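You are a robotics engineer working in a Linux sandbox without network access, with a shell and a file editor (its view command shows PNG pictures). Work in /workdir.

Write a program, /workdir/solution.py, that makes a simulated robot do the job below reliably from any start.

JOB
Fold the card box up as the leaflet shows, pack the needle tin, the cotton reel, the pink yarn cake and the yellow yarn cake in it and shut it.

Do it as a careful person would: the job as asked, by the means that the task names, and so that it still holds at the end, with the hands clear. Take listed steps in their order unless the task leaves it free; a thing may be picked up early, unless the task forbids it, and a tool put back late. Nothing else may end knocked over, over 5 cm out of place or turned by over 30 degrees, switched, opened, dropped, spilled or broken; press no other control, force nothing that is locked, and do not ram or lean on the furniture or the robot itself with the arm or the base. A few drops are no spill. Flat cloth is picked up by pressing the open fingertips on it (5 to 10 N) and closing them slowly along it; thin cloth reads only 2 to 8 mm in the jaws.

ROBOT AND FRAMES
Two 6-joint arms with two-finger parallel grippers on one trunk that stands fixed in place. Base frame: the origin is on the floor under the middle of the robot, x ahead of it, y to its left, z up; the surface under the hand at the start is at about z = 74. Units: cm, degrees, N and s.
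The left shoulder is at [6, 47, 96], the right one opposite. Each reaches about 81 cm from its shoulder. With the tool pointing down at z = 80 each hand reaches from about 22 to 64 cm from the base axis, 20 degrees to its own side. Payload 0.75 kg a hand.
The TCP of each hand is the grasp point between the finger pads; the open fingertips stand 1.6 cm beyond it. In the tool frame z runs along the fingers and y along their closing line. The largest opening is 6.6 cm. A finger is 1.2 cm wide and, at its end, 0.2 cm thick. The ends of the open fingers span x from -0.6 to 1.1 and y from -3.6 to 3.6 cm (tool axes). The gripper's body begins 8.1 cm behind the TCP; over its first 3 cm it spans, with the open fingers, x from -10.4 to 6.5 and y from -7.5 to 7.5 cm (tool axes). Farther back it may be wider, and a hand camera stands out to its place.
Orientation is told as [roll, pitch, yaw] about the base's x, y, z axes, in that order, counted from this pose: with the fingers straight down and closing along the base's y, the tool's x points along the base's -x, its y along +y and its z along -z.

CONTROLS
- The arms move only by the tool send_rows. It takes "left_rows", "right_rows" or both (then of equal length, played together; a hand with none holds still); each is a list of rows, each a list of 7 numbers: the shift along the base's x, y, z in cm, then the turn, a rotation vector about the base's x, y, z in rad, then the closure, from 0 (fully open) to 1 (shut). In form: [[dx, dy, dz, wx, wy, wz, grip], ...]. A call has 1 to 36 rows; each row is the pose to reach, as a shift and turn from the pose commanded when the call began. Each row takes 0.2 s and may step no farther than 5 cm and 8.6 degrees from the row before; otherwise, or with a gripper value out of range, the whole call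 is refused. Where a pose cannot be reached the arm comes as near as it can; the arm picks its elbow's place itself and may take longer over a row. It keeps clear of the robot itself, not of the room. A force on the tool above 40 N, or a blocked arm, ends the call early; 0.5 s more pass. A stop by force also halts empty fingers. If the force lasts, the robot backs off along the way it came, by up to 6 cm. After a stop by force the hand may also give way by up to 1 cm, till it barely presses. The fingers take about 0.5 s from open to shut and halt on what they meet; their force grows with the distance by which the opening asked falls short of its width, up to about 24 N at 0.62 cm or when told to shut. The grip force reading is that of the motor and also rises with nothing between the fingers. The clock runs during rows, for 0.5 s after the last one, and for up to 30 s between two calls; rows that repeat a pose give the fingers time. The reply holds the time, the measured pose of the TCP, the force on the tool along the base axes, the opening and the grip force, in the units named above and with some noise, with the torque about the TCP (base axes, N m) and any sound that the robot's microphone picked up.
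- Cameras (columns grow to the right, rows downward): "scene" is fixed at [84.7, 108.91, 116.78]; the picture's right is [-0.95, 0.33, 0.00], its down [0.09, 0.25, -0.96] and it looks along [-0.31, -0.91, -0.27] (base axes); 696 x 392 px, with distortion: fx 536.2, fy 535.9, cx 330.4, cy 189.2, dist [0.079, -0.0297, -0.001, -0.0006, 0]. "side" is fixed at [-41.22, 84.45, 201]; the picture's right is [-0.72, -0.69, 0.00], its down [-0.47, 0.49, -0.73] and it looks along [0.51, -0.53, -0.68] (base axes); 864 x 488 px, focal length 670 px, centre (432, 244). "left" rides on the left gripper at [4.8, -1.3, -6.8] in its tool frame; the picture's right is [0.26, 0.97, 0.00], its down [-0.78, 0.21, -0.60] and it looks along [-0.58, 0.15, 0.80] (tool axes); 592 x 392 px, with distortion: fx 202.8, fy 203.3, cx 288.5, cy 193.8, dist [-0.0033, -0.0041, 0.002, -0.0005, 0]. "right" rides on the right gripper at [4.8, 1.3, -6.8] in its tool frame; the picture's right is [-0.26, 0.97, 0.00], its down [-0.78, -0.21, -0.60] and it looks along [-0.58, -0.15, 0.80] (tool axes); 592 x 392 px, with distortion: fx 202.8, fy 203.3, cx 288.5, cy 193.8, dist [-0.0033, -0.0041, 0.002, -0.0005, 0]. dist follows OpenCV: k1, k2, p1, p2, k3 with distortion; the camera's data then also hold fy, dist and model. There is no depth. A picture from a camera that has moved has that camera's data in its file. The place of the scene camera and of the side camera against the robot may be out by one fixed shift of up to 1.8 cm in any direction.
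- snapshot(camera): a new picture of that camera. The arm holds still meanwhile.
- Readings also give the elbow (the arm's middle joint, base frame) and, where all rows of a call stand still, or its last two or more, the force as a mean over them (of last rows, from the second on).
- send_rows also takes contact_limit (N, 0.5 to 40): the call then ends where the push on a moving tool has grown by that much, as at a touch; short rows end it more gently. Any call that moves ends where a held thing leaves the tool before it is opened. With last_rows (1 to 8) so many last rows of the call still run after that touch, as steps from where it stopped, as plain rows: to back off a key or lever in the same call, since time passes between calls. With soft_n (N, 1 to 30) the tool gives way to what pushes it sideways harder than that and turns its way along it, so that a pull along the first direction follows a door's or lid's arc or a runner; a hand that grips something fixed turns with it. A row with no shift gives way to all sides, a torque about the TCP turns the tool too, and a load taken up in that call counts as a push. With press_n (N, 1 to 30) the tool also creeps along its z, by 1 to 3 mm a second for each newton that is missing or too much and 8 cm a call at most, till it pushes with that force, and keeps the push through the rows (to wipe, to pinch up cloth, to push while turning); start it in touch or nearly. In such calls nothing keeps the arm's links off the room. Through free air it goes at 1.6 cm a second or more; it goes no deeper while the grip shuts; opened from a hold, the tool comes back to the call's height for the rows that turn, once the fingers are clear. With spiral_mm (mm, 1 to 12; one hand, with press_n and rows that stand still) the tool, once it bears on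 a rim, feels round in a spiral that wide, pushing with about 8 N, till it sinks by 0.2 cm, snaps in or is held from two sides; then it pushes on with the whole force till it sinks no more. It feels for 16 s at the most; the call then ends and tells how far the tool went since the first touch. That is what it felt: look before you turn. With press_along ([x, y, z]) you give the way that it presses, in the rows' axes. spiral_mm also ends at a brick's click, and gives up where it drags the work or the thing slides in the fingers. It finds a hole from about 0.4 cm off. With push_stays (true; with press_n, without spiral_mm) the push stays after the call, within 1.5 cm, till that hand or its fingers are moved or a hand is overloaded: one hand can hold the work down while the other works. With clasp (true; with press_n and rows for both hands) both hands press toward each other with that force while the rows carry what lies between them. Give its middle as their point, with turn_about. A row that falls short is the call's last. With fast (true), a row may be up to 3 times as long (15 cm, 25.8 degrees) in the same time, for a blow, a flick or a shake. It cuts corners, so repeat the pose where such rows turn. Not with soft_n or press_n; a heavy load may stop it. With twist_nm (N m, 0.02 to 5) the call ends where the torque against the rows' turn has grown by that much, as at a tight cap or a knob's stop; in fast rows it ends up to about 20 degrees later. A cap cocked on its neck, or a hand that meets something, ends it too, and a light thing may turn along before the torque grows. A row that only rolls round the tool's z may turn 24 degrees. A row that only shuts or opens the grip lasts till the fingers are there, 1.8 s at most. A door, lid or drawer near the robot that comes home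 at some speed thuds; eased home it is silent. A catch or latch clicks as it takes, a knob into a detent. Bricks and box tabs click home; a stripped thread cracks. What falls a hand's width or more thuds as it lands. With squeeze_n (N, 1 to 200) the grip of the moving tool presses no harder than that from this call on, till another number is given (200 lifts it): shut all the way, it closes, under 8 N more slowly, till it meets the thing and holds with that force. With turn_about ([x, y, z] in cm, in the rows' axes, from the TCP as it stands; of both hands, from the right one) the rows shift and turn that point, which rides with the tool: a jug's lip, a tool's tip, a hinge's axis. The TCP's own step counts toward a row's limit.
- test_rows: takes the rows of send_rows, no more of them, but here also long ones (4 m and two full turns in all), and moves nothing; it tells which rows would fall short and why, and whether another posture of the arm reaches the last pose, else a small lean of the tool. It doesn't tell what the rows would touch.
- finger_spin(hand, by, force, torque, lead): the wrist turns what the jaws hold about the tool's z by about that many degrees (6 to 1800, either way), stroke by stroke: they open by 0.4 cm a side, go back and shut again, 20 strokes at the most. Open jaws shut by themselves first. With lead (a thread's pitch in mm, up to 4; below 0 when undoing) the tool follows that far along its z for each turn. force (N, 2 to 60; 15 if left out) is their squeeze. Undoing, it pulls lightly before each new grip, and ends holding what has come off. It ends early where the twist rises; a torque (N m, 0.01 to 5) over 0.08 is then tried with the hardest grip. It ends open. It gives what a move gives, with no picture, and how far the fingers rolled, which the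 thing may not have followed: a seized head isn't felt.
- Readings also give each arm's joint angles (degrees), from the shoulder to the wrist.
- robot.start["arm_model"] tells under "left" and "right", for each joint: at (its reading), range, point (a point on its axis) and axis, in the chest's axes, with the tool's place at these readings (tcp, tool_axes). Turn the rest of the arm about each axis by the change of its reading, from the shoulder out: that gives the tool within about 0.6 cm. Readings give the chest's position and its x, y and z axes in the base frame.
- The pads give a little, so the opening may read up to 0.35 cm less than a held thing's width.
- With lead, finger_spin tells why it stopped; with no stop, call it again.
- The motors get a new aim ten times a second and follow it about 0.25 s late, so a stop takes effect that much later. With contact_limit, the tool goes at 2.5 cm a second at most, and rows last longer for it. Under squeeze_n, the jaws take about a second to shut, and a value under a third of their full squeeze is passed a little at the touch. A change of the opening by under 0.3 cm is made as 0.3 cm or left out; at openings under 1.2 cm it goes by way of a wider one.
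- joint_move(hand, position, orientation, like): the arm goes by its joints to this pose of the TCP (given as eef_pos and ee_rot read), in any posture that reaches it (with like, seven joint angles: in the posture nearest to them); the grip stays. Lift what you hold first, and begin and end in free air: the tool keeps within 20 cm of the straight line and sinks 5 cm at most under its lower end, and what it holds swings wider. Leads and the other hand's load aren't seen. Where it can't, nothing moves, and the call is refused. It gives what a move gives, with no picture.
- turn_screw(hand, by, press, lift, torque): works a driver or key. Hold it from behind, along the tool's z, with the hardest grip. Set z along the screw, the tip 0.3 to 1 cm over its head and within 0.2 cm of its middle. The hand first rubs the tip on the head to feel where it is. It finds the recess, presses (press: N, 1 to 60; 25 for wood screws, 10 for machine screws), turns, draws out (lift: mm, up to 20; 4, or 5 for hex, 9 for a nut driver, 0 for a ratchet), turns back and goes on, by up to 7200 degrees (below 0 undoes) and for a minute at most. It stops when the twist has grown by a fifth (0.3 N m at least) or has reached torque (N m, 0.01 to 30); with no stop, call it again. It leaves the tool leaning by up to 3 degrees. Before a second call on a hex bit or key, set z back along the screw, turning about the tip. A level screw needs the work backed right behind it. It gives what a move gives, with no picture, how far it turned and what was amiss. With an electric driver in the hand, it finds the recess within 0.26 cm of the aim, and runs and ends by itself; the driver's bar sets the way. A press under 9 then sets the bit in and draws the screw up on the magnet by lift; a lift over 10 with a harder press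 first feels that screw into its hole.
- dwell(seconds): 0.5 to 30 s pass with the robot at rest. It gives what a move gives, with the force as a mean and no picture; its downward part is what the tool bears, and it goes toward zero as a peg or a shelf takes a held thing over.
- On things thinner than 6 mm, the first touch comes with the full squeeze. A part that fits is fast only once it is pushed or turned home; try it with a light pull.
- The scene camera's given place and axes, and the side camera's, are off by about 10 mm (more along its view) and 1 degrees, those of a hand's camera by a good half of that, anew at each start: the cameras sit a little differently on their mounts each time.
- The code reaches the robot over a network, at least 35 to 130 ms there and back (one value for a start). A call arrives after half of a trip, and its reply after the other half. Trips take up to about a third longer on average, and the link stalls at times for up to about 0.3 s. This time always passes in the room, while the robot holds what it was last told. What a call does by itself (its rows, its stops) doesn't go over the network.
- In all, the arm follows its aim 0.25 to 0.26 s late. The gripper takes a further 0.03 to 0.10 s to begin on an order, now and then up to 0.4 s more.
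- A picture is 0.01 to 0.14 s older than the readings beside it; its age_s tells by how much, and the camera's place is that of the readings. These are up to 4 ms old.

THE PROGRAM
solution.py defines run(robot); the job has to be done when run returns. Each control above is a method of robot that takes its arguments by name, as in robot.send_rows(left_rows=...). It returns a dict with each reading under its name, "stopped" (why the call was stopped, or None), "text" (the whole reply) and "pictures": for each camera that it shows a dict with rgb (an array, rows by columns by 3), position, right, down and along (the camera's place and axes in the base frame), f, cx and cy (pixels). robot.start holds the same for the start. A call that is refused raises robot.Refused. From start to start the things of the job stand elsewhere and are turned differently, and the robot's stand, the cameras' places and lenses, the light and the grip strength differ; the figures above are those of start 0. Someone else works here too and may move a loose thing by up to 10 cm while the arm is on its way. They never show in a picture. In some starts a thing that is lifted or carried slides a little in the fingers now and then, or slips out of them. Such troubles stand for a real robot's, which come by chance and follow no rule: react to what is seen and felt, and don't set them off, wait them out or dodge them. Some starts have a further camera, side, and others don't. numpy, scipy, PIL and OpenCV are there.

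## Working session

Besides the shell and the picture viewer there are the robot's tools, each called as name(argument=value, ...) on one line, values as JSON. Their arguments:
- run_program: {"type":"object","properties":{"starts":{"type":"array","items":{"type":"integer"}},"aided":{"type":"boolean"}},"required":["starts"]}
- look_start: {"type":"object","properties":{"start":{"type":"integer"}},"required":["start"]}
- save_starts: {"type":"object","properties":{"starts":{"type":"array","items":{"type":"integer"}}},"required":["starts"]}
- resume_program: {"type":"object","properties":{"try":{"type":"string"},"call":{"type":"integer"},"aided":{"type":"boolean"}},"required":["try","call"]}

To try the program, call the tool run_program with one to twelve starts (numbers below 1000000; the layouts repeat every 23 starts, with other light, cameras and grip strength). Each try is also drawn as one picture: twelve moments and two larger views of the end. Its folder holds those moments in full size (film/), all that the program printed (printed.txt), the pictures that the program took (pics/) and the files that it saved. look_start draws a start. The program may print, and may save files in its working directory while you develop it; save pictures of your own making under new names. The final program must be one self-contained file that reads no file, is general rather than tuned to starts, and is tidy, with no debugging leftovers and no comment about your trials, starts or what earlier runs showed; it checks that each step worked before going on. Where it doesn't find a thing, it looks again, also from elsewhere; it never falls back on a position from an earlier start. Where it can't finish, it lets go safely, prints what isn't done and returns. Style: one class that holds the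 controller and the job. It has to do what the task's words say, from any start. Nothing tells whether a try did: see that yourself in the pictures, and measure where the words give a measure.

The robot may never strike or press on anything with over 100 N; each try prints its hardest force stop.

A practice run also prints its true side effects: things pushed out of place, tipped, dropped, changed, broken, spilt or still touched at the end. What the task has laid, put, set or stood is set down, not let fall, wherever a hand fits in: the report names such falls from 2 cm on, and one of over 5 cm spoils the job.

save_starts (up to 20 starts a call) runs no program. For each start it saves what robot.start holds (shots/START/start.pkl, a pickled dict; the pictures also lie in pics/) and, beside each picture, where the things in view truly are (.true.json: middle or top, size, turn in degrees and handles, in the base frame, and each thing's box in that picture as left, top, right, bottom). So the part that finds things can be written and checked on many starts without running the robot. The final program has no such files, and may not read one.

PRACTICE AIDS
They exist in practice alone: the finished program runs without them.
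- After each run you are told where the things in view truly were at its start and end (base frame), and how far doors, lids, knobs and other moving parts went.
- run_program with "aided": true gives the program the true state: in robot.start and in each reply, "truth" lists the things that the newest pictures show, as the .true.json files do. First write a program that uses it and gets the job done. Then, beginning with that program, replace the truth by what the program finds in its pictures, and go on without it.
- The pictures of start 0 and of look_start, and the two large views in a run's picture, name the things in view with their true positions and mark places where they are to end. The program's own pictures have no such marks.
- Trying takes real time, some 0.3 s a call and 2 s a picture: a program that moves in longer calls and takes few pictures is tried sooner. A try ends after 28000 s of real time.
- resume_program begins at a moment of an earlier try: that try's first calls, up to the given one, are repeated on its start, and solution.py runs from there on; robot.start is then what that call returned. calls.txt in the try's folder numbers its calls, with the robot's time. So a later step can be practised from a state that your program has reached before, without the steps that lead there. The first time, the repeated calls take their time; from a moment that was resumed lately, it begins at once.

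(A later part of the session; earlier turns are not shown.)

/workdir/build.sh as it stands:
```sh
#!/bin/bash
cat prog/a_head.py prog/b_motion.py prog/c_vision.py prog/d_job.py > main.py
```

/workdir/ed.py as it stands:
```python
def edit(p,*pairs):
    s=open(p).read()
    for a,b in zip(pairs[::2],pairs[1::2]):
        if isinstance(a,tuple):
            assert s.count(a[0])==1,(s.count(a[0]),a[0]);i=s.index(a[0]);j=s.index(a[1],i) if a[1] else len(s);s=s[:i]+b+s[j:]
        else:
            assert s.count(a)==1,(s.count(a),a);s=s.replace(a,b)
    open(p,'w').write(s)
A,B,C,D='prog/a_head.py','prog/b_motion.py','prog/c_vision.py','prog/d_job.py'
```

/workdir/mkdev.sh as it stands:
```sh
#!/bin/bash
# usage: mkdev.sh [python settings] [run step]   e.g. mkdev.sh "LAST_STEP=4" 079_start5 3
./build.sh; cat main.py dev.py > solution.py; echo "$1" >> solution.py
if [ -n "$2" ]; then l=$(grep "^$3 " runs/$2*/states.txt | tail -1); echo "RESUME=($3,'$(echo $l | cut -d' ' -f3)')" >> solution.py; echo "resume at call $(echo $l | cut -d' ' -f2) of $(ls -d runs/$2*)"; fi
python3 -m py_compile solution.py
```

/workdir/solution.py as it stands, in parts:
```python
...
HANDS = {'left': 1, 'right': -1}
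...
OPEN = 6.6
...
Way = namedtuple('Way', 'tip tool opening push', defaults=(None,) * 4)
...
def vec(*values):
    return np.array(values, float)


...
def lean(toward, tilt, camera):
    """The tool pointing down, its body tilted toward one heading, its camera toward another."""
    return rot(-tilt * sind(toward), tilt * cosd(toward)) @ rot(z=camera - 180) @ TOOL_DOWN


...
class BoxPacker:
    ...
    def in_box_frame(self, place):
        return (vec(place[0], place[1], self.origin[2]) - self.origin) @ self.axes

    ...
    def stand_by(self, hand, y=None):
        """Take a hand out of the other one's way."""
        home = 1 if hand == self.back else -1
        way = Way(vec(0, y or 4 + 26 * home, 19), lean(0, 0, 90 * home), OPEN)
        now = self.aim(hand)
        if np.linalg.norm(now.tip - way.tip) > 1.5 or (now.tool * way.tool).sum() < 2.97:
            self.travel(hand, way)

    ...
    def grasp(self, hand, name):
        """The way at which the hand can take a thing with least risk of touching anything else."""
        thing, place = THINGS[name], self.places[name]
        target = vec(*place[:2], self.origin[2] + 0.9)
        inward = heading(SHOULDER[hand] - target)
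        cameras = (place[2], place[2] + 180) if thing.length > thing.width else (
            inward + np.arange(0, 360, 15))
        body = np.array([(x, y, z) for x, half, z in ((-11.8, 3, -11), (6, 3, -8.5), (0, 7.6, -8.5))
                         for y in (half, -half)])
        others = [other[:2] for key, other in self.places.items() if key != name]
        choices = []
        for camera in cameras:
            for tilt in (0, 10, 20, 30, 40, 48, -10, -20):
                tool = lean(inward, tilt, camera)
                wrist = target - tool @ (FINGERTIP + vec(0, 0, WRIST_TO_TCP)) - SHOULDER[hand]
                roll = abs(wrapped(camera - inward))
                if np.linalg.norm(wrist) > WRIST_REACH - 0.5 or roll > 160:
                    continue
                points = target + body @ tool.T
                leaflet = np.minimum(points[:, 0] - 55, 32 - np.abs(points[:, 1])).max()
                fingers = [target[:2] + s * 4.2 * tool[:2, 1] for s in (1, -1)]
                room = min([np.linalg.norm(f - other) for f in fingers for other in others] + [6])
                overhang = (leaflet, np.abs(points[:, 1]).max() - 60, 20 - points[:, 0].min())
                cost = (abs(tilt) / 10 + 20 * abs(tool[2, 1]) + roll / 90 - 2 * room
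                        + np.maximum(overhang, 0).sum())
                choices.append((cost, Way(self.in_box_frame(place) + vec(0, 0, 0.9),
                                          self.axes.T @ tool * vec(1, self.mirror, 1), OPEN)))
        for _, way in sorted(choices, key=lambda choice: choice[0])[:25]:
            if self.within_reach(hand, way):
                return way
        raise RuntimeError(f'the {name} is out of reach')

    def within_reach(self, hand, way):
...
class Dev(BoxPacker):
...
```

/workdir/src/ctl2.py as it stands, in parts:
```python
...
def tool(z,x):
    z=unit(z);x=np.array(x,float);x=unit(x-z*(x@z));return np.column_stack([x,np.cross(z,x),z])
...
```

resume_program(try="111_start144", call=41, aided=true)

```text
start 144: the program ran to its end; ended at 155 s after 51 calls; force stops 0; side effects: none; picture: runs/113_start144/film.png
truly, at the start (base frame, cm): card box middle [44.0, -10.1, 74.1], turned 171.0 degrees; needle tin middle [58.7, -46.3, 74.9], turned -111.0 degrees; card box inside top [44.0, -10.2, 74.3], turned 171.0 degrees; cotton reel middle [24.2, -21.4, 75.1], turned 126.0 degrees; pink yarn cake middle [38.4, 36.7, 75.2], turned 55.0 degrees; yellow yarn cake middle [57.1, 36.7, 75.2], turned -28.0 degrees; card box right side middle [33.3, -8.4, 74.1], turned to -0.0 degrees (shut 90.0, open 0.0); card box right back ear middle [31.6, -19.5, 74.1], turned to 0.0 degrees (shut 90.0, open 0.0); card box right front ear middle [35.1, 2.7, 74.1], turned to -0.0 degrees (shut 90.0, open 0.0); card box back wall middle [42.2, -21.2, 74.1], turned to -0.0 degrees (shut 90.0, open 0.0); card box inner wall middle [46.7, 7.0, 74.1], turned to -0.0 degrees (shut 90.0, open 0.0); card box wall top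 middle [46.2, 4.1, 74.1], turned to -0.0 degrees (shut 90.0, open 0.0); card box right lid wing middle [30.8, -30.7, 74.1], turned to 0.0 degrees (shut 90.0, open 0.0); card box front wall middle [45.8, 1.1, 74.1], turned to -0.0 degrees (shut 90.0, open 0.0); card box lid middle [40.5, -31.9, 74.1], turned to 0.0 degrees (shut 90.0, open 0.0); card box left side middle [54.7, -11.7, 74.1], turned to -0.0 degrees (shut 90.0, open 0.0)
truly, at the end (base frame, cm): card box middle [44.0, -10.1, 74.1], turned 171.0 degrees; needle tin middle [58.7, -46.3, 74.9], turned -111.0 degrees; card box inside top [44.0, -10.2, 74.3], turned 171.0 degrees; cotton reel middle [30.0, -47.9, 75.1], turned 119.0 degrees; pink yarn cake middle [38.4, 36.7, 75.2], turned 55.0 degrees; yellow yarn cake middle [57.1, 36.7, 75.2], turned -28.0 degrees; card box inner wall middle [46.7, 7.0, 74.1], turned to -0.0 degrees (shut 90.0, open 0.0); card box lid flap middle [38.9, -42.1, 74.1], turned to 0.0 degrees (shut 90.0, open 0.0); card box wall top middle [46.2, 4.1, 74.1], turned to -0.0 degrees (shut 90.0, open 0.0); card box lid middle [40.5, -31.9, 74.1], turned to 0.0 degrees (shut 90.0, open 0.0); card box front wall middle [45.8, 1.1, 74.1], turned to -0.0 degrees (shut 90.0, open 0.0); card box right lid wing middle [30.8, -30.7, 74.1], turned to 0.0 degrees (shut 90.0, open 0.0); card box left lid wing middle [50.1, -33.8, 74.1], turned to 0.0 degrees (shut 90.0, open 0.0); card box left front ear middle [56.4, -0.6, 74.1], turned to -0.0 degrees (shut 90.0, open 0.0); card box right front ear middle [35.1, 2.7, 74.1], turned to -0.0 degrees (shut 90.0, open 0.0); card box back wall middle [42.2, -21.2, 74.1], turned to -0.0 degrees (shut 90.0, open 0.0)
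truly, parts that move: card box right side turns from 90 (shut) to 0 (open) degrees: -0 at the start, -0 to -0 on the way, -0 at the end; card box right back ear turns from 90 (shut) to 0 (open) degrees: 0 at the start, 0 to 0 on the way, 0 at the end; card box right front ear turns from 90 (shut) to 0 (open) degrees: -0 at the start, -0 to -0 on the way, -0 at the end; card box back wall turns from 90 (shut) to 0 (open) degrees: -0 at the start, -0 to -0 on the way, -0 at the end; card box inner wall turns from 90 (shut) to 0 (open) degrees: -0 at the start, -0 to -0 on the way, -0 at the end; card box wall top turns from 90 (shut) to 0 (open) degrees: -0 at the start, -0 to -0 on the way, -0 at the end; card box right lid wing turns from 90 (shut) to 0 (open) degrees: 0 at the start, 0 to 0 on the way, 0 at the end; card box front wall turns from 90 (shut) to 0 (open) degrees: -0 at the start, -0 to -0 on the way, -0 at the end
[46] MISHAP until:783 | put_aside:909 | pick_up:1382 the cotton reel is not between the fingers
enough
t=155
```

```bash
cd /workdir; cut -c1-230 runs/113_start144/log.txt
```

```text
[38 61s] STEP 2 clear the work area
[40 75s] travel:373<sight_thing:1359  R[-17.8  14.2   9.9] d[ 0.  0. -0.] F[-1.  0. -2.] o6.61    
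[41 76s] travel:375<sight_thing:1359  R[-17.7  14.3  10. ] d[-0.   0.1  0.1] F[ 2. -5. -2.] o6.61    
[42 76s] THING cotton reel [(array([ 24.2, -21.4,  44. ]), np.float64(0.33)), (array([ 24.2, -21.3, 189.4]), np.float64(0.39))] ([24.2, -21.4, 75.1], 126.0)
[44 78s] pick_up:1378<put_aside:909  R[-18.   14.5   4. ] d[-0.1  0.2  0.1] F[1. 0. 3.] o6.61    
[45 80s] pick_up:1379<put_aside:909  R[-18.   14.3   0.8] d[-0.3  0.1 -0. ] F[-4.  5.  3.] o6.61    
[46 86s] pick_up:1380<put_aside:909  R[-17.8  14.1   0.7] d[-0.1 -0.1 -0.1] F[-1. -1.  1.] o0.0    
[46 86s] MISHAP until:783 | put_aside:909 | pick_up:1382 the cotton reel is not between the fingers
[47 87s] back_off:396<back_off:1614  R[-17.8  14.1   0.7] d[-0.1 -0.1 -0.1] F[ 1. -0.  1.] o0.0    
[48 88s] back_off:398<back_off:1614  R[-17.8  14.1   0.7] d[-0.1 -0.1 -0.1] F[-0. -1. -0.] o0.0    
[49 90s] back_off:396<back_off:1614  R[-17.9  14.2   0.7] d[-0.1 -0.  -0.1] F[-1.  1.  1.] o1.5    
[50 93s] back_off:398<back_off:1614     
[52 95s] travel:375<sight_thing:1359  R[-17.9  14.5   9.8] d[-0.1  0.2 -0.1] F[ 0. -2.  3.] o6.61    
[53 95s] THING cotton reel [] ([23.0, -11.9, 75.1], 119.0)
[54 96s] travel:373<stand_by:383  R[-17.9  14.5   9.8] d[-0.1  0.2 -0.1] F[ 1. -2.  5.] o6.61    
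[55 100s] travel:375<stand_by:383  R[-17.9  14.5   9.8] d[-0.1  0.2 -0.1] F[-1.  1.  3.] o6.61    
[56 102s] travel:375<stand_by:383     
[57 106s] travel:375<search_thing:869     
[58 106s] THING cotton reel [] ([23.0, -11.9, 75.1], 119.0)
[59 108s] travel:375<search_thing:869     
[60 108s] THING cotton reel [] ([23.0, -11.9, 75.1], 119.0)
[61 112s] travel:375<search_thing:869     
[62 112s] THING cotton reel [] ([23.0, -11.9, 75.1], 119.0)
[63 114s] travel:375<search_thing:869     
[64 114s] THING cotton reel [] ([23.0, -11.9, 75.1], 119.0)
[65 117s] travel:375<search_thing:869     
[66 117s] THING cotton reel [] ([23.0, -11.9, 75.1], 119.0)
[67 120s] travel:375<search_thing:869     
[68 120s] THING cotton reel [] ([23.0, -11.9, 75.1], 119.0)
[69 124s] travel:375<search_thing:869     
[70 124s] THING cotton reel [] ([23.0, -11.9, 75.1], 119.0)
[71 127s] travel:375<search_thing:869     
[72 127s] THING cotton reel [(array([ 23.1, -11.9, 120.8]), np.float64(0.36))] ([23.0, -11.9, 75.1], 119.0)
[73 130s] travel:375<stand_by:383     
[77 134s] travel:375<sight_thing:1359  R[-20.4   5.1   9.9] d[-0. -0.  0.] F[-2.  6.  1.] o6.61    
[78 134s] THING cotton reel [(array([ 23. , -11.7,  27. ]), np.float64(0.39)), (array([ 23.1, -11.8, 159.3]), np.float64(0.48))] ([23.0, -11.9, 75.1], 119.0)
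[82 137s] pick_up:1378<put_aside:909  R[-20.5   5.    3.9] d[ 0. -0.  0.] F[ 1. -2.  4.] o6.61    
[83 138s] pick_up:1379<put_aside:909  R[-20.6   5.1   1.2] d[-0.1  0.   0.3] F[-1. -1.  4.] o6.61    
[84 142s] pick_up:1380<put_aside:909  R[-20.6   5.3   0.9] d[-0.1  0.2  0.1] F[-1. -1.  3.] o3.74    
[85 146s] carry:1389<put_aside:910  R[-8.1 39.7  4.7] d[-0.2  0.   0.2] F[-6. -0.  2.] o3.74    
[86 148s] carry:1390<put_aside:910  R[-8.  39.9  1.2] d[-0.   0.2  0.3] F[ 1. -0.  4.] o3.74    
[87 150s] carry:1396<put_aside:910  R[-8.1 39.9  1.2] d[-0.2  0.2  0.3] F[ 1.  1. -0.] o5.14    
[88 152s] carry:1397<put_aside:910  R[-7.8 39.8  9.1] d[0.2 0.1 0.2] F[-1. -1. -5.] o5.14    
[89 155s] travel:375<stand_by:383     
[89 155s] DONE 2 clear the work area box [ 44.04 -10.01  73.86] err [0.04 0.09] yaw 171.0 err -0.0 
```

```bash
cd /workdir; ./mkdev.sh "MAX_MISHAPS=4;LAST_STEP=2;FRESH=True" 112_start144 2; cat >> solution.py <<'E'
def probe(s):
    for h in HANDS: s.stand_by(h)
    s.places = {}
    for name, yaws in (('cotton reel', (0,)), ('needle tin', (0, 45, 90, 135))):
        for yaw in yaws:
            print(name, yaw)
            for x in (19, 23, 28, 62, 70, 76):
                row = []
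                for y in (-8, -13, -20, -30, -45, -58):
                    s.places = {name: vec(x, y, yaw)}
                    n = s.robot.n
                    try:
                        w = s.grasp('right', name); t = np.degrees(np.arccos(-w.tool[2, 2]))
                        row.append(f'{s.robot.n - n:2d}/{t:2.0f}')
                    except RuntimeError: row.append(f'{s.robot.n - n:2d}/--')
                print(x, ' '.join(row))
Dev.clear_work_area = probe
E
```

```text
resume at call 38 of runs/112_start144
```

resume_program(try="111_start144", call=38, aided=true)

```text
start 144: the program ran to its end; ended at 164 s after 637 calls; force stops 0; side effects: none; picture: runs/114_start144/film.png
truly, at the start (base frame, cm): card box middle [44.0, -10.1, 74.1], turned 171.0 degrees; needle tin middle [58.7, -46.3, 74.9], turned -111.0 degrees; card box inside top [44.0, -10.2, 74.3], turned 171.0 degrees; cotton reel middle [24.2, -21.4, 75.1], turned 126.0 degrees; pink yarn cake middle [38.4, 36.7, 75.2], turned 55.0 degrees; yellow yarn cake middle [57.1, 36.7, 75.2], turned -28.0 degrees; card box right side middle [33.3, -8.4, 74.1], turned to -0.0 degrees (shut 90.0, open 0.0); card box right back ear middle [31.6, -19.5, 74.1], turned to 0.0 degrees (shut 90.0, open 0.0); card box right front ear middle [35.1, 2.7, 74.1], turned to -0.0 degrees (shut 90.0, open 0.0); card box back wall middle [42.2, -21.2, 74.1], turned to -0.0 degrees (shut 90.0, open 0.0); card box inner wall middle [46.7, 7.0, 74.1], turned to -0.0 degrees (shut 90.0, open 0.0); card box wall top middle [46.2, 4.1, 74.1], turned to -0.0 degrees (shut 90.0, open 0.0); card box right lid wing middle [30.8, -30.7, 74.1], turned to 0.0 degrees (shut 90.0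, open 0.0); card box front wall middle [45.8, 1.1, 74.1], turned to -0.0 degrees (shut 90.0, open 0.0); card box lid middle [40.5, -31.9, 74.1], turned to 0.0 degrees (shut 90.0, open 0.0); card box left side middle [54.7, -11.7, 74.1], turned to -0.0 degrees (shut 90.0, open 0.0)
truly, at the end (base frame, cm): card box middle [44.0, -10.1, 74.1], turned 171.0 degrees; needle tin middle [58.7, -46.3, 74.9], turned -111.0 degrees; card box inside top [44.0, -10.2, 74.3], turned 171.0 degrees; cotton reel middle [24.2, -21.4, 75.1], turned 126.0 degrees; pink yarn cake middle [38.4, 36.7, 75.2], turned 55.0 degrees; yellow yarn cake middle [57.1, 36.7, 75.2], turned -28.0 degrees; card box inner wall middle [46.7, 7.0, 74.1], turned to -0.0 degrees (shut 90.0, open 0.0); card box lid flap middle [38.9, -42.1, 74.1], turned to 0.0 degrees (shut 90.0, open 0.0); card box wall top middle [46.2, 4.1, 74.1], turned to -0.0 degrees (shut 90.0, open 0.0); card box lid middle [40.5, -31.9, 74.1], turned to 0.0 degrees (shut 90.0, open 0.0); card box front wall middle [45.8, 1.1, 74.1], turned to -0.0 degrees (shut 90.0, open 0.0); card box left lid wing middle [50.1, -33.8, 74.1], turned to 0.0 degrees (shut 90.0, open 0.0); card box right lid wing middle [30.8, -30.7, 74.1], turned to 0.0 degrees (shut 90.0, open 0.0); card box left front ear middle [56.4, -0.6, 74.1], turned to -0.0 degrees (shut 90.0, open 0.0); card box right front ear middle [35.1, 2.7, 74.1], turned to -0.0 degrees (shut 90.0, open 0.0); card box back wall middle [42.2, -21.2, 74.1], turned to -0.0 degrees (shut 90.0, open 0.0)
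truly, parts that move: card box right side turns from 90 (shut) to 0 (open) degrees: -0 at the start, -0 to -0 on the way, -0 at the end; card box right back ear turns from 90 (shut) to 0 (open) degrees: 0 at the start, 0 to 0 on the way, 0 at the end; card box right front ear turns from 90 (shut) to 0 (open) degrees: -0 at the start, -0 to -0 on the way, -0 at the end; card box back wall turns from 90 (shut) to 0 (open) degrees: -0 at the start, -0 to -0 on the way, -0 at the end; card box inner wall turns from 90 (shut) to 0 (open) degrees: -0 at the start, -0 to -0 on the way, -0 at the end; card box wall top turns from 90 (shut) to 0 (open) degrees: -0 at the start, -0 to -0 on the way, -0 at the end; card box right lid wing turns from 90 (shut) to 0 (open) degrees: 0 at the start, 0 to 0 on the way, 0 at the end; card box front wall turns from 90 (shut) to 0 (open) degrees: -0 at the start, -0 to -0 on the way, -0 at the end
cotton reel 0
19 25/-- 25/-- 25/-- 25/-- 10/20 13/10
23  3/ 0  3/ 0  4/ 0  1/20  1/20  2/ 0
28  1/ 0  1/ 0  1/ 0  1/ 0  1/ 0  1/ 0
62  1/48  1/48  1/48  1/10  1/ 0  1/ 0
70  0/--  1/48  1/48  1/30  1/20  1/30
76  0/--  0/--  0/--  1/48  1/40  1/40
needle tin 0
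19 16/-- 16/-- 16/--  4/20  8/--  4/20
23  1/ 0  1/ 0  1/ 0  1/ 0  1/20  1/ 0
28  1/ 0  1/ 0  1/ 0  1/ 0  1/ 0  1/ 0
62  1/30  1/30  1/20  1/10  1/ 0  1/ 0
70  0/--  1/48  1/40  1/30  1/20  1/30
76  0/--  0/--  0/--  1/48  1/40  1/40
needle tin 45
19 16/-- 16/--  8/--  8/-- 16/-- 16/--
23  4/20  4/20  3/20  1/20  2/10  2/10
28  1/ 0  1/ 0  1/ 0  1/ 0  1/ 0  1/ 0
62  1/48  1/48  1/48  4/10  1/ 0  1/ 0
70  0/--  1/48  3/40  3/30  1/20  1/20
76  0/--  0/--  0/--  2/48  1/40  1/40
needle tin 90
19  8/-- 16/-- 16/-- 16/-- 16/-- 16/--
23  6/20  6/20  6/20  3/10  3/10  2/10
28  1/ 0  1/ 0  1/ 0  1/ 0  1/ 0  1/ 0
62  1/30  1/30  1/20  1/10  1/ 0  1/ 0
70  0/--  1/48  1/40  1/30  1/20  1/20
76  0/--  0/--  0/--  1/48  1/40  1/40
needle tin 135
19 16/-- 16/-- 16/-- 16/-- 16/--  8/20
23  6/20  6/20  2/10  2/10  2/10  2/10
28  1/ 0  1/ 0  1/ 0  1/ 0  1/ 0  1/ 0
62  1/30  1/30  1/20  1/10  1/ 0  1/ 0
70  0/--  1/48  1/40  1/30  1/20  1/20
76  0/--  0/--  0/--  1/48  1/40  1/40
enough
t=70
```

```bash
cd /workdir; for f in runs/10[0-9]_start*/log.txt runs/09[6-9]_start*/log.txt; do s=$(echo $f | sed 's/.*start\([0-9]*\).*/\1/'); e=$(grep -o "edge [0-9.]*" $f | head -1); [ -n "$e" ] && echo "$((s%23)) $e"; done | sort -n | uniq | tr '\n' ';'; grep -l "fall short" -r runs/114_start144 | head
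```

```text
0 edge 28.0;1 edge 18.0;2 edge 18.0;3 edge 19.0;4 edge 23.5;5 edge 18.5;6 edge 18.5;7 edge 29.0;8 edge 19.0;18 edge 18.5;20 edge 19.5;21 edge 17.5;22 edge 18.0;runs/114_start144/solution.py
```

```bash
cd /workdir; ./mkdev.sh "MAX_MISHAPS=4;LAST_STEP=2;FRESH=True" 112_start144 2; cat >> solution.py <<'E'
def probe(s):
    for h in HANDS: s.stand_by(h)
    seen = set()
    for x, y in ((20, -13), (21.5, -13), (20, -35), (21.5, -35)):
        print(x, y)
        for tilt in (0, 10, 20, 30):
            row = []
            for cam in (90, 135, 180, 225, 270, 315, 0):
                w = Way(s.in_box_frame((x, y)) + vec(0, 0, 0.9), s.axes.T @ lean(0, tilt, cam) * vec(1, s.mirror, 1), OPEN)
                ok = s.within_reach('right', w); row.append(f'{cam}:{"ok" if ok else "--"}')
                t = s.robot.last['text']; key = re.sub(r'[-\d.]+', '', t)
                if not ok and key not in seen and len(seen) < 4: seen.add(key); print('   ', t[:420])
            print(' tilt', tilt, ' '.join(row))
Dev.clear_work_area = probe
E
```

```text
resume at call 38 of runs/112_start144
```

resume_program(try="111_start144", call=38, aided=true)

```text
start 144: the program ran to its end; ended at 86 s after 116 calls; force stops 0; side effects: none; picture: runs/115_start144/film.png
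truly, at the start (base frame, cm): card box middle [44.0, -10.1, 74.1], turned 171.0 degrees; needle tin middle [58.7, -46.3, 74.9], turned -111.0 degrees; card box inside top [44.0, -10.2, 74.3], turned 171.0 degrees; cotton reel middle [24.2, -21.4, 75.1], turned 126.0 degrees; pink yarn cake middle [38.4, 36.7, 75.2], turned 55.0 degrees; yellow yarn cake middle [57.1, 36.7, 75.2], turned -28.0 degrees; card box right side middle [33.3, -8.4, 74.1], turned to -0.0 degrees (shut 90.0, open 0.0); card box right back ear middle [31.6, -19.5, 74.1], turned to 0.0 degrees (shut 90.0, open 0.0); card box right front ear middle [35.1, 2.7, 74.1], turned to -0.0 degrees (shut 90.0, open 0.0); card box back wall middle [42.2, -21.2, 74.1], turned to -0.0 degrees (shut 90.0, open 0.0); card box inner wall middle [46.7, 7.0, 74.1], turned to -0.0 degrees (shut 90.0, open 0.0); card box wall top middle [46.2, 4.1, 74.1], turned to -0.0 degrees (shut 90.0, open 0.0); card box right lid wing middle [30.8, -30.7, 74.1], turned to 0.0 degrees (shut 90.0, open 0.0); card box front wall middle [45.8, 1.1, 74.1], turned to -0.0 degrees (shut 90.0, open 0.0); card box lid middle [40.5, -31.9, 74.1], turned to 0.0 degrees (shut 90.0, open 0.0); card box left side middle [54.7, -11.7, 74.1], turned to -0.0 degrees (shut 90.0, open 0.0)
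truly, at the end (base frame, cm): card box middle [44.0, -10.1, 74.1], turned 171.0 degrees; needle tin middle [58.7, -46.3, 74.9], turned -111.0 degrees; card box inside top [44.0, -10.2, 74.3], turned 171.0 degrees; cotton reel middle [24.2, -21.4, 75.1], turned 126.0 degrees; pink yarn cake middle [38.4, 36.7, 75.2], turned 55.0 degrees; yellow yarn cake middle [57.1, 36.7, 75.2], turned -28.0 degrees; card box lid flap middle [38.9, -42.1, 74.1], turned to 0.0 degrees (shut 90.0, open 0.0); card box inner wall middle [46.7, 7.0, 74.1], turned to -0.0 degrees (shut 90.0, open 0.0); card box wall top middle [46.2, 4.1, 74.1], turned to -0.0 degrees (shut 90.0, open 0.0); card box lid middle [40.5, -31.9, 74.1], turned to 0.0 degrees (shut 90.0, open 0.0); card box front wall middle [45.8, 1.1, 74.1], turned to -0.0 degrees (shut 90.0, open 0.0); card box left lid wing middle [50.1, -33.8, 74.1], turned to 0.0 degrees (shut 90.0, open 0.0); card box right lid wing middle [30.8, -30.7, 74.1], turned to 0.0 degrees (shut 90.0, open 0.0); card box left front ear middle [56.4, -0.6, 74.1], turned to -0.0 degrees (shut 90.0, open 0.0); card box right front ear middle [35.1, 2.7, 74.1], turned to -0.0 degrees (shut 90.0, open 0.0); card box back wall middle [42.2, -21.2, 74.1], turned to -0.0 degrees (shut 90.0, open 0.0)
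truly, parts that move: card box right side turns from 90 (shut) to 0 (open) degrees: -0 at the start, -0 to -0 on the way, -0 at the end; card box right back ear turns from 90 (shut) to 0 (open) degrees: 0 at the start, 0 to 0 on the way, 0 at the end; card box right front ear turns from 90 (shut) to 0 (open) degrees: -0 at the start, -0 to -0 on the way, -0 at the end; card box back wall turns from 90 (shut) to 0 (open) degrees: -0 at the start, -0 to -0 on the way, -0 at the end; card box inner wall turns from 90 (shut) to 0 (open) degrees: -0 at the start, -0 to -0 on the way, -0 at the end; card box wall top turns from 90 (shut) to 0 (open) degrees: -0 at the start, -0 to -0 on the way, -0 at the end; card box right lid wing turns from 90 (shut) to 0 (open) degrees: 0 at the start, 0 to 0 on the way, 0 at the end; card box front wall turns from 90 (shut) to 0 (open) degrees: -0 at the start, -0 to -0 on the way, -0 at the end
20 -13
    right hand would fall short: row 3 (row 3: the arm would meet the robot's body; short by 8.6 cm and 1.0 degrees; no clear posture reaches the last pose from here)
    right hand would fall short: row 3 (row 3: the arm would meet the robot's body; short by 2.5 cm and 0.0 degrees; no clear posture reaches the last pose from here; it does with the tool turned by [-10.0, 11.0, 0.0] degrees about the base axes)
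 tilt 0 90:-- 135:-- 180:-- 225:-- 270:-- 315:-- 0:--
 tilt 10 90:-- 135:-- 180:ok 225:-- 270:-- 315:-- 0:ok
 tilt 20 90:-- 135:-- 180:ok 225:-- 270:-- 315:-- 0:ok
 tilt 30 90:-- 135:-- 180:ok 225:-- 270:-- 315:-- 0:ok
21.5 -13
 tilt 0 90:-- 135:-- 180:ok 225:-- 270:-- 315:-- 0:ok
 tilt 10 90:-- 135:-- 180:ok 225:-- 270:-- 315:-- 0:ok
 tilt 20 90:ok 135:ok 180:ok 225:ok 270:ok 315:-- 0:ok
 tilt 30 90:ok 135:ok 180:ok 225:ok 270:ok 315:ok 0:ok
20 -35
 tilt 0 90:-- 135:-- 180:-- 225:-- 270:-- 315:-- 0:--
 tilt 10 90:-- 135:-- 180:ok 225:-- 270:-- 315:-- 0:ok
 tilt 20 90:-- 135:-- 180:ok 225:-- 270:-- 315:-- 0:ok
    right hand would fall short: row 3 (row 3: the arm would meet the robot's body; short by 7.4 cm and 1.0 degrees; another posture of the arm reaches the last pose)
 tilt 30 90:-- 135:-- 180:ok 225:-- 270:-- 315:-- 0:ok
21.5 -35
 tilt 0 90:-- 135:-- 180:ok 225:-- 270:-- 315:-- 0:ok
 tilt 10 90:-- 135:-- 180:ok 225:-- 270:-- 315:-- 0:ok
 tilt 20 90:ok 135:ok 180:ok 225:ok 270:ok 315:ok 0:ok
 tilt 30 90:ok 135:ok 180:ok 225:ok 270:ok 315:ok 0:ok
enough
t=70
```

```bash
cd /workdir; python3 - <<'E'
from ed import *
edit(D, """        choices = []
        for camera in cameras:
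            for tilt in (0, 10, 20, 30, 40, 48, -10, -20):
                tool = lean(inward, tilt, camera)
""", """        leanings = [(inward, tilt) for tilt in (0, 10, 20, 30, 40, 48, -10, -20)]
        choices = []
        for camera in cameras:
            for toward, tilt in leanings + [(0, 12), (0, 22)]:
                tool = lean(toward, tilt, camera)
""", "key=lambda choice: choice[0])[:25]:", "key=lambda choice: choice[0]):")
E
./mkdev.sh "MAX_MISHAPS=4;LAST_STEP=2;FRESH=True" 112_start144 2; cat >> solution.py <<'E'
def probe(s):
    for h in HANDS: s.stand_by(h)
    s.places = {}
    for name, yaws in (('cotton reel', (0,)), ('needle tin', (0, 45, 90, 135))):
        for yaw in yaws:
            print(name, yaw)
            for x in (20, 21.5, 24, 27):
                row = []
                for y in (-12, -22, -35, -50):
                    s.places = {name: vec(x, y, yaw)}
                    n = s.robot.n
                    try:
                        w = s.grasp('right', name); t = np.degrees(np.arccos(-w.tool[2, 2]))
                        row.append(f'{s.robot.n - n:2d}/{t:2.0f}/{np.degrees(np.arcsin(abs(w.tool[2, 1]))):2.0f}')
                    except RuntimeError: row.append(f'{s.robot.n - n:2d}/--/--')
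                print(x, ' '.join(row))
Dev.clear_work_area = probe
E
```

```text
resume at call 38 of runs/112_start144
```

resume_program(try="111_start144", call=38, aided=true)

```text
start 144: the program ran to its end; ended at 124 s after 366 calls; force stops 0; side effects: none; picture: runs/116_start144/film.png
truly, at the start (base frame, cm): card box middle [44.0, -10.1, 74.1], turned 171.0 degrees; needle tin middle [58.7, -46.3, 74.9], turned -111.0 degrees; card box inside top [44.0, -10.2, 74.3], turned 171.0 degrees; cotton reel middle [24.2, -21.4, 75.1], turned 126.0 degrees; pink yarn cake middle [38.4, 36.7, 75.2], turned 55.0 degrees; yellow yarn cake middle [57.1, 36.7, 75.2], turned -28.0 degrees; card box right side middle [33.3, -8.4, 74.1], turned to -0.0 degrees (shut 90.0, open 0.0); card box right back ear middle [31.6, -19.5, 74.1], turned to 0.0 degrees (shut 90.0, open 0.0); card box right front ear middle [35.1, 2.7, 74.1], turned to -0.0 degrees (shut 90.0, open 0.0); card box back wall middle [42.2, -21.2, 74.1], turned to -0.0 degrees (shut 90.0, open 0.0); card box inner wall middle [46.7, 7.0, 74.1], turned to -0.0 degrees (shut 90.0, open 0.0); card box wall top middle [46.2, 4.1, 74.1], turned to -0.0 degrees (shut 90.0, open 0.0); card box right lid wing middle [30.8, -30.7, 74.1], turned to 0.0 degrees (shut 90.0, open 0.0); card box front wall middle [45.8, 1.1, 74.1], turned to -0.0 degrees (shut 90.0, open 0.0); card box lid middle [40.5, -31.9, 74.1], turned to 0.0 degrees (shut 90.0, open 0.0); card box left side middle [54.7, -11.7, 74.1], turned to -0.0 degrees (shut 90.0, open 0.0)
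truly, at the end (base frame, cm): card box middle [44.0, -10.1, 74.1], turned 171.0 degrees; needle tin middle [58.7, -46.3, 74.9], turned -111.0 degrees; card box inside top [44.0, -10.2, 74.3], turned 171.0 degrees; cotton reel middle [24.2, -21.4, 75.1], turned 126.0 degrees; pink yarn cake middle [38.4, 36.7, 75.2], turned 55.0 degrees; yellow yarn cake middle [57.1, 36.7, 75.2], turned -28.0 degrees; card box inner wall middle [46.7, 7.0, 74.1], turned to -0.0 degrees (shut 90.0, open 0.0); card box lid flap middle [38.9, -42.1, 74.1], turned to 0.0 degrees (shut 90.0, open 0.0); card box wall top middle [46.2, 4.1, 74.1], turned to -0.0 degrees (shut 90.0, open 0.0); card box lid middle [40.5, -31.9, 74.1], turned to 0.0 degrees (shut 90.0, open 0.0); card box front wall middle [45.8, 1.1, 74.1], turned to -0.0 degrees (shut 90.0, open 0.0); card box left lid wing middle [50.1, -33.8, 74.1], turned to 0.0 degrees (shut 90.0, open 0.0); card box right lid wing middle [30.8, -30.7, 74.1], turned to 0.0 degrees (shut 90.0, open 0.0); card box left front ear middle [56.4, -0.6, 74.1], turned to -0.0 degrees (shut 90.0, open 0.0); card box right front ear middle [35.1, 2.7, 74.1], turned to -0.0 degrees (shut 90.0, open 0.0); card box back wall middle [42.2, -21.2, 74.1], turned to -0.0 degrees (shut 90.0, open 0.0)
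truly, parts that move: card box right side turns from 90 (shut) to 0 (open) degrees: -0 at the start, -0 to -0 on the way, -0 at the end; card box right back ear turns from 90 (shut) to 0 (open) degrees: 0 at the start, 0 to 0 on the way, 0 at the end; card box right front ear turns from 90 (shut) to 0 (open) degrees: -0 at the start, -0 to -0 on the way, -0 at the end; card box back wall turns from 90 (shut) to 0 (open) degrees: -0 at the start, -0 to -0 on the way, -0 at the end; card box inner wall turns from 90 (shut) to 0 (open) degrees: -0 at the start, -0 to -0 on the way, -0 at the end; card box wall top turns from 90 (shut) to 0 (open) degrees: -0 at the start, -0 to -0 on the way, -0 at the end; card box right lid wing turns from 90 (shut) to 0 (open) degrees: 0 at the start, 0 to 0 on the way, 0 at the end; card box front wall turns from 90 (shut) to 0 (open) degrees: -0 at the start, -0 to -0 on the way, -0 at the end
cotton reel 0
20  2/22/ 3  1/22/ 0  1/22/ 2  1/22/ 1
21.5  2/22/ 2  1/22/ 1  1/20/ 0  1/20/ 0
24  1/12/ 1  2/10/ 0  1/20/ 0  1/10/ 0
27  1/ 0/ 0  1/ 0/ 0  1/ 0/ 0  1/ 0/ 0
needle tin 0
20  1/22/ 0  1/22/ 0  1/22/ 0  1/22/ 0
21.5  1/22/ 0  1/22/ 0  1/22/ 0  1/22/ 0
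24  1/12/ 0  1/12/ 0  1/12/ 0  1/12/ 0
27  1/ 0/ 0  1/ 0/ 0  1/ 0/ 0  1/ 0/ 0
needle tin 45
20 20/--/-- 10/--/-- 10/--/-- 20/--/--
21.5  6/22/15  6/22/15  6/22/15  4/22/15
24  1/ 0/ 0  1/ 0/ 0  1/ 0/ 0  1/ 0/ 0
27  1/ 0/ 0  1/ 0/ 0  1/ 0/ 0  1/ 0/ 0
needle tin 90
20 20/--/-- 20/--/-- 20/--/-- 20/--/--
21.5 12/22/22 11/22/22 11/22/22  7/20/20
24  1/ 0/ 0  1/ 0/ 0  1/ 0/ 0  3/10/10
27  1/ 0/ 0  1/ 0/ 0  1/ 0/ 0  1/ 0/ 0
needle tin 135
20 20/--/-- 20/--/-- 20/--/-- 20/--/--
21.5  5/22/15  5/22/15  4/22/15  4/20/11
24  1/ 0/ 0  1/ 0/ 0  1/ 0/ 0  1/ 0/ 0
27  1/ 0/ 0  1/ 0/ 0  1/ 0/ 0  1/ 0/ 0
enough
t=70
```

```bash
cd /workdir; ./build.sh; cp main.py solution.py; cp main.py solution_117.py; rm -rf prog_117; cp -r prog prog_117; md5sum solution.py; awk 'length>100' solution.py | wc -l; diff solution_111.py solution.py
```

```text
ffdbc72d0925eec459ff4a9c562c5d43  solution.py
0
43,44c43,46
< SEARCH = [((36, 34, 22), (0, 0, 180)), ((50, 32, 20), (0, 0, 165)), ((50, 48, 20), (0, 0, 180)),
<           ((30, 48, 20), (0, 0, 180)), ((28, 24, 20), (0, 0, 180)), ((40, 12, 22), (0, 0, 180))]
---
> SEARCH = [((36, 34, 22), (0, 0, 180)), ((50, 32, 20), (0, 0, 165)), ((46, 34, 22), (0, 0, 225)),
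>           ((50, 48, 20), (0, 0, 180)), ((30, 48, 20), (0, 0, 180)), ((28, 24, 20), (0, 0, 180)),
>           ((30, 14, 22), (0, 0, 90)), ((34, 18, 22), (0, 0, 135)), ((40, 12, 22), (0, 0, 180)),
>           ((42, 12, 22), (0, 0, 225))]
1315a1318
>         leanings = [(inward, tilt) for tilt in (0, 10, 20, 30, 40, 48, -10, -20)]
1318,1319c1321,1322
<             for tilt in (0, 10, 20, 30, 40, 48, -10, -20):
<                 tool = lean(inward, tilt, camera)
---
>             for toward, tilt in leanings + [(0, 12), (0, 22)]:
>                 tool = lean(toward, tilt, camera)
1333c1336
<         for _, way in sorted(choices, key=lambda choice: choice[0])[:25]:
---
>         for _, way in sorted(choices, key=lambda choice: choice[0]):
```

run_program(starts=[147,148,150,151,152,153,154,155,156,157,158,167])

```text
start 147: the program ran to its end; ended at 1102 s after 494 calls; force stops 0; side effects: none; picture: runs/117_start147/film.png
truly, at the start (base frame, cm): card box middle [34.3, -6.3, 74.1], turned -36.0 degrees; needle tin middle [36.0, -35.1, 74.9], turned 119.0 degrees; card box inside top [34.4, -6.1, 74.3], turned -36.0 degrees; cotton reel middle [58.5, -22.2, 75.1], turned -101.0 degrees; pink yarn cake middle [42.9, 34.2, 75.2], turned 32.0 degrees; yellow yarn cake middle [42.4, 55.5, 75.2], turned -6.0 degrees; card box right front ear middle [36.4, -21.7, 74.1], turned to -0.0 degrees (shut 90.0, open 0.0); card box right side middle [43.0, -12.6, 74.1], turned to -0.0 degrees (shut 90.0, open 0.0); card box front wall middle [27.6, -15.4, 74.1], turned to -0.0 degrees (shut 90.0, open 0.0); card box left lid wing middle [39.6, 17.6, 74.1], turned to 0.0 degrees (shut 90.0, open 0.0); card box wall top middle [25.8, -17.8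, 74.1], turned to -0.0 degrees (shut 90.0, open 0.0); card box inner wall middle [24.1, -20.2, 74.1], turned to 0.0 degrees (shut 90.0, open 0.0); card box left back ear middle [32.2, 9.2, 74.1], turned to 0.0 degrees (shut 90.0, open 0.0); card box lid middle [47.3, 11.6, 74.1], turned to 0.0 degrees (shut 90.0, open 0.0); card box right back ear middle [49.6, -3.5, 74.1], turned to 0.0 degrees (shut 90.0, open 0.0); card box back wall middle [40.9, 2.9, 74.1], turned to -0.0 degrees (shut 90.0, open 0.0)
truly, at the end (base frame, cm): card box middle [39.6, -0.4, 74.1], turned 0.0 degrees; needle tin middle [37.1, -4.0, 75.2], turned -180.0 degrees; card box inside top [39.6, -0.3, 74.3], turned 0.0 degrees; cotton reel middle [42.6, -3.4, 75.4], turned -125.0 degrees; pink yarn cake middle [36.3, 2.2, 75.5], turned 41.0 degrees; yellow yarn cake middle [43.1, 2.2, 75.5], turned 26.0 degrees; card box wall top middle [39.6, -8.8, 79.5], turned to 86.1 degrees (shut 90.0, open 0.0); card box front wall middle [39.6, -9.1, 76.8], turned to 89.5 degrees (shut 90.0, open 0.0); card box lid flap middle [39.6, -8.0, 77.3], turned to 87.5 degrees (shut 90.0, open 0.0); card box inner wall middle [39.6, -8.4, 76.9], turned to 93.1 degrees (shut 90.0, open 0.0); card box left front ear middle [34.4, -8.8, 76.8], turned to 89.6 degrees (shut 90.0, open 0.0); card box right front ear middle [44.7, -8.8, 76.7], turned to 89.6 degrees (shut 90.0, open 0.0); card box lid middle [39.6, 0.3, 79.5], turned to 92.2 degrees (shut 90.0, open 0.0); card box back wall middle [39.5, 8.3, 76.8], turned to 87.6 degrees (shut 90.0, open 0.0); card box left back ear middle [34.3, 7.9, 76.8], turned to 89.7 degrees (shut 90.0, open 0.0); card box right back ear middle [44.7, 7.9, 76.7], turned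 to 89.7 degrees (shut 90.0, open 0.0)
truly, parts that move: card box right front ear turns from 90 (shut) to 0 (open) degrees: -0 at the start, -48.7 to 155.6 on the way, 89.6 at the end; card box right side turns from 90 (shut) to 0 (open) degrees: -0 at the start, -0 to 152.7 on the way, 91.1 at the end; card box front wall turns from 90 (shut) to 0 (open) degrees: -0 at the start, -0.1 to 90.5 on the way, 89.5 at the end; card box left lid wing turns from 90 (shut) to 0 (open) degrees: 0 at the start, 0 to 163.4 on the way, 97.1 at the end; card box wall top turns from 90 (shut) to 0 (open) degrees: -0 at the start, -0.1 to 98 on the way, 86.1 at the end; card box inner wall turns from 90 (shut) to 0 (open) degrees: 0 at the start, -0.1 to 109.7 on the way, 93.1 at the end; card box left back ear turns from 90 (shut) to 0 (open) degrees: 0 at the start, -60.9 to 156.3 on the way, 89.7 at the end; card box lid turns from 90 (shut) to 0 (open) degrees: 0 at the start, -1.5 to 92.2 on the way, 92.2 at the end
The box is folded, packed and shut.

start 148: the program ran to its end; ended at 1116 s after 523 calls; force stops 1, the hardest at 40 N; side effects: none; picture: runs/117_start148/film.png
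truly, at the start (base frame, cm): card box middle [39.5, -4.7, 74.1], turned 26.0 degrees; needle tin middle [34.4, -43.9, 74.9], turned -5.0 degrees; card box inside top [39.5, -4.6, 74.3], turned 26.0 degrees; cotton reel middle [30.7, -26.4, 75.1], turned 158.0 degrees; pink yarn cake middle [32.2, 38.4, 75.2], turned 127.0 degrees; yellow yarn cake middle [48.1, 39.0, 75.2], turned -121.0 degrees; card box left side middle [29.8, -9.5, 74.1], turned to -0.0 degrees (shut 90.0, open 0.0); card box left front ear middle [34.8, -19.6, 74.1], turned to -0.0 degrees (shut 90.0, open 0.0); card box back wall middle [34.6, 5.5, 74.1], turned to -0.0 degrees (shut 90.0, open 0.0); card box lid middle [29.8, 15.2, 74.1], turned to 0.0 degrees (shut 90.0, open 0.0); card box front wall middle [44.5, -14.9, 74.1], turned to -0.0 degrees (shut 90.0, open 0.0); card box right back ear middle [44.3, 10.1, 74.1], turned to 0.0 degrees (shut 90.0, open 0.0); card box right lid wing middle [38.5, 19.8, 74.1], turned to 0.0 degrees (shut 90.0, open 0.0); card box wall top middle [45.8, -17.6, 74.1], turned to -0.0 degrees (shut 90.0, open 0.0); card box left lid wing middle [20.9, 11.2, 74.1], turned to 0.0 degrees (shut 90.0, open 0.0); card box left back ear middle [24.9, 0.7, 74.1], turned to 0.0 degrees (shut 90.0, open 0.0)
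truly, at the end (base frame, cm): card box middle [39.5, -0.2, 74.1], turned 1.0 degrees; needle tin middle [37.1, -3.6, 75.2], turned 2.0 degrees; card box inside top [39.5, 0.0, 74.3], turned 1.0 degrees; cotton reel middle [44.0, -3.1, 75.4], turned 135.0 degrees; pink yarn cake middle [36.5, 2.6, 75.5], turned 139.0 degrees; yellow yarn cake middle [43.2, 2.6, 75.5], turned -109.0 degrees; card box wall top middle [39.7, -8.5, 79.5], turned to 84.6 degrees (shut 90.0, open 0.0); card box front wall middle [39.7, -8.8, 76.8], turned to 89.5 degrees (shut 90.0, open 0.0); card box inner wall middle [39.7, -8.1, 76.9], turned to 94.6 degrees (shut 90.0, open 0.0); card box lid flap middle [39.6, -7.7, 77.2], turned to 87.3 degrees (shut 90.0, open 0.0); card box left front ear middle [34.4, -8.6, 76.8], turned to 89.6 degrees (shut 90.0, open 0.0); card box right front ear middle [44.9, -8.4, 76.8], turned to 89.6 degrees (shut 90.0, open 0.0); card box lid middle [39.5, 0.6, 79.4], turned to 92.4 degrees (shut 90.0, open 0.0); card box back wall middle [39.3, 8.6, 76.8], turned to 87.7 degrees (shut 90.0, open 0.0); card box right back ear middle [44.6, 8.3, 76.8], turned to 89.5 degrees (shut 90.0, open 0.0); card box left back ear middle [34.1, 8.1, 76.8], turned to 89.7 degrees (shut 90.0, open 0.0)
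truly, parts that move: card box left side turns from 90 (shut) to 0 (open) degrees: -0 at the start, -0 to 152.2 on the way, 89.8 at the end; card box left front ear turns from 90 (shut) to 0 (open) degrees: -0 at the start, -49.8 to 155.9 on the way, 89.6 at the end; card box back wall turns from 90 (shut) to 0 (open) degrees: -0 at the start, -0.9 to 90.5 on the way, 87.7 at the end; card box lid turns from 90 (shut) to 0 (open) degrees: 0 at the start, -1.6 to 92.4 on the way, 92.4 at the end; card box front wall turns from 90 (shut) to 0 (open) degrees: -0 at the start, -0.1 to 90.5 on the way, 89.5 at the end; card box right back ear turns from 90 (shut) to 0 (open) degrees: 0 at the start, -54.4 to 154.8 on the way, 89.5 at the end; card box right lid wing turns from 90 (shut) to 0 (open) degrees: 0 at the start, 0 to 164.7 on the way, 97.5 at the end; card box wall top turns from 90 (shut) to 0 (open) degrees: -0 at the start, -0.1 to 97.6 on the way, 84.6 at the end
The box is folded, packed and shut.

start 150: the program ran to its end; ended at 1032 s after 480 calls; force stops 0; side effects: none; picture: runs/117_start150/film.png
truly, at the start (base frame, cm): card box middle [41.5, -0.7, 74.1], turned 23.0 degrees; needle tin middle [42.6, -35.3, 74.9], turned 62.0 degrees; card box inside top [41.4, -0.6, 74.3], turned 23.0 degrees; cotton reel middle [50.9, -46.1, 75.1], turned -140.0 degrees; pink yarn cake middle [48.8, 33.5, 75.2], turned 65.0 degrees; yellow yarn cake middle [65.1, 24.0, 75.2], turned 110.0 degrees; card box back wall middle [37.0, 9.7, 74.1], turned to -0.0 degrees (shut 90.0, open 0.0); card box left front ear middle [36.0, -15.4, 74.1], turned to -0.0 degrees (shut 90.0, open 0.0); card box lid middle [32.7, 19.6, 74.1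], turned to -0.0 degrees (shut 90.0, open 0.0); card box left back ear middle [27.1, 5.3, 74.1], turned to 0.0 degrees (shut 90.0, open 0.0); card box left lid wing middle [23.6, 16.0, 74.1], turned to 0.0 degrees (shut 90.0, open 0.0); card box right back ear middle [46.9, 13.9, 74.1], turned to 0.0 degrees (shut 90.0, open 0.0); card box inner wall middle [48.3, -16.6, 74.1], turned to -0.0 degrees (shut 90.0, open 0.0); card box wall top middle [47.2, -13.9, 74.1], turned to -0.0 degrees (shut 90.0, open 0.0); card box right lid wing middle [41.5, 23.8, 74.1], turned to 0.0 degrees (shut 90.0, open 0.0); card box front wall middle [46.0, -11.1, 74.1], turned to -0.0 degrees (shut 90.0, open 0.0)
truly, at the end (base frame, cm): card box middle [39.9, -0.6, 74.1], turned -1.0 degrees; card box inside top [39.9, -0.5, 74.3], turned -1.0 degrees; cotton reel middle [44.3, -3.7, 75.4], turned -142.0 degrees; pink yarn cake middle [37.2, 2.0, 75.5], turned 72.0 degrees; yellow yarn cake middle [42.3, 1.9, 75.5], turned 129.0 degrees; card box wall top middle [39.8, -9.0, 79.5], turned to 86.4 degrees (shut 90.0, open 0.0); card box front wall middle [39.8, -9.3, 76.8], turned to 89.5 degrees (shut 90.0, open 0.0); card box lid flap middle [39.8, -8.2, 77.3], turned to 87.5 degrees (shut 90.0, open 0.0); card box inner wall middle [39.8, -8.6, 76.9], turned to 92.8 degrees (shut 90.0, open 0.0); card box right front ear middle [45.0, -9.0, 76.8], turned to 89.6 degrees (shut 90.0, open 0.0); card box left front ear middle [34.6, -8.9, 76.8], turned to 89.6 degrees (shut 90.0, open 0.0); card box lid middle [39.9, 0.1, 79.5], turned to 92.3 degrees (shut 90.0, open 0.0); card box back wall middle [40.0, 8.1, 76.8], turned to 87.6 degrees (shut 90.0, open 0.0); card box left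 back ear middle [34.8, 7.8, 76.8], turned to 89.6 degrees (shut 90.0, open 0.0); card box right back ear middle [45.2, 7.7, 76.8], turned to 89.6 degrees (shut 90.0, open 0.0); card box right lid wing middle [47.4, -0.3, 77.4], turned to 96.0 degrees (shut 90.0, open 0.0)
truly, parts that move: card box back wall turns from 90 (shut) to 0 (open) degrees: -0 at the start, -1 to 90.5 on the way, 87.6 at the end; card box left front ear turns from 90 (shut) to 0 (open) degrees: -0 at the start, -49 to 155.7 on the way, 89.6 at the end; card box lid turns from 90 (shut) to 0 (open) degrees: -0 at the start, -1.5 to 92.3 on the way, 92.3 at the end; card box left back ear turns from 90 (shut) to 0 (open) degrees: 0 at the start, -49 to 155.8 on the way, 89.6 at the end; card box left lid wing turns from 90 (shut) to 0 (open) degrees: 0 at the start, 0 to 160.8 on the way, 95.1 at the end; card box right back ear turns from 90 (shut) to 0 (open) degrees: 0 at the start, -51.9 to 155.1 on the way, 89.6 at the end; card box inner wall turns from 90 (shut) to 0 (open) degrees: -0 at the start, -0 to 109.6 on the way, 92.8 at the end; card box wall top turns from 90 (shut) to 0 (open) degrees: -0 at the start, -0.1 to 97.5 on the way, 86.4 at the end
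The box is folded, packed and shut.

start 151: the program ran to its end; ended at 1157 s after 537 calls; force stops 0; side effects: none; picture: runs/117_start151/film.png
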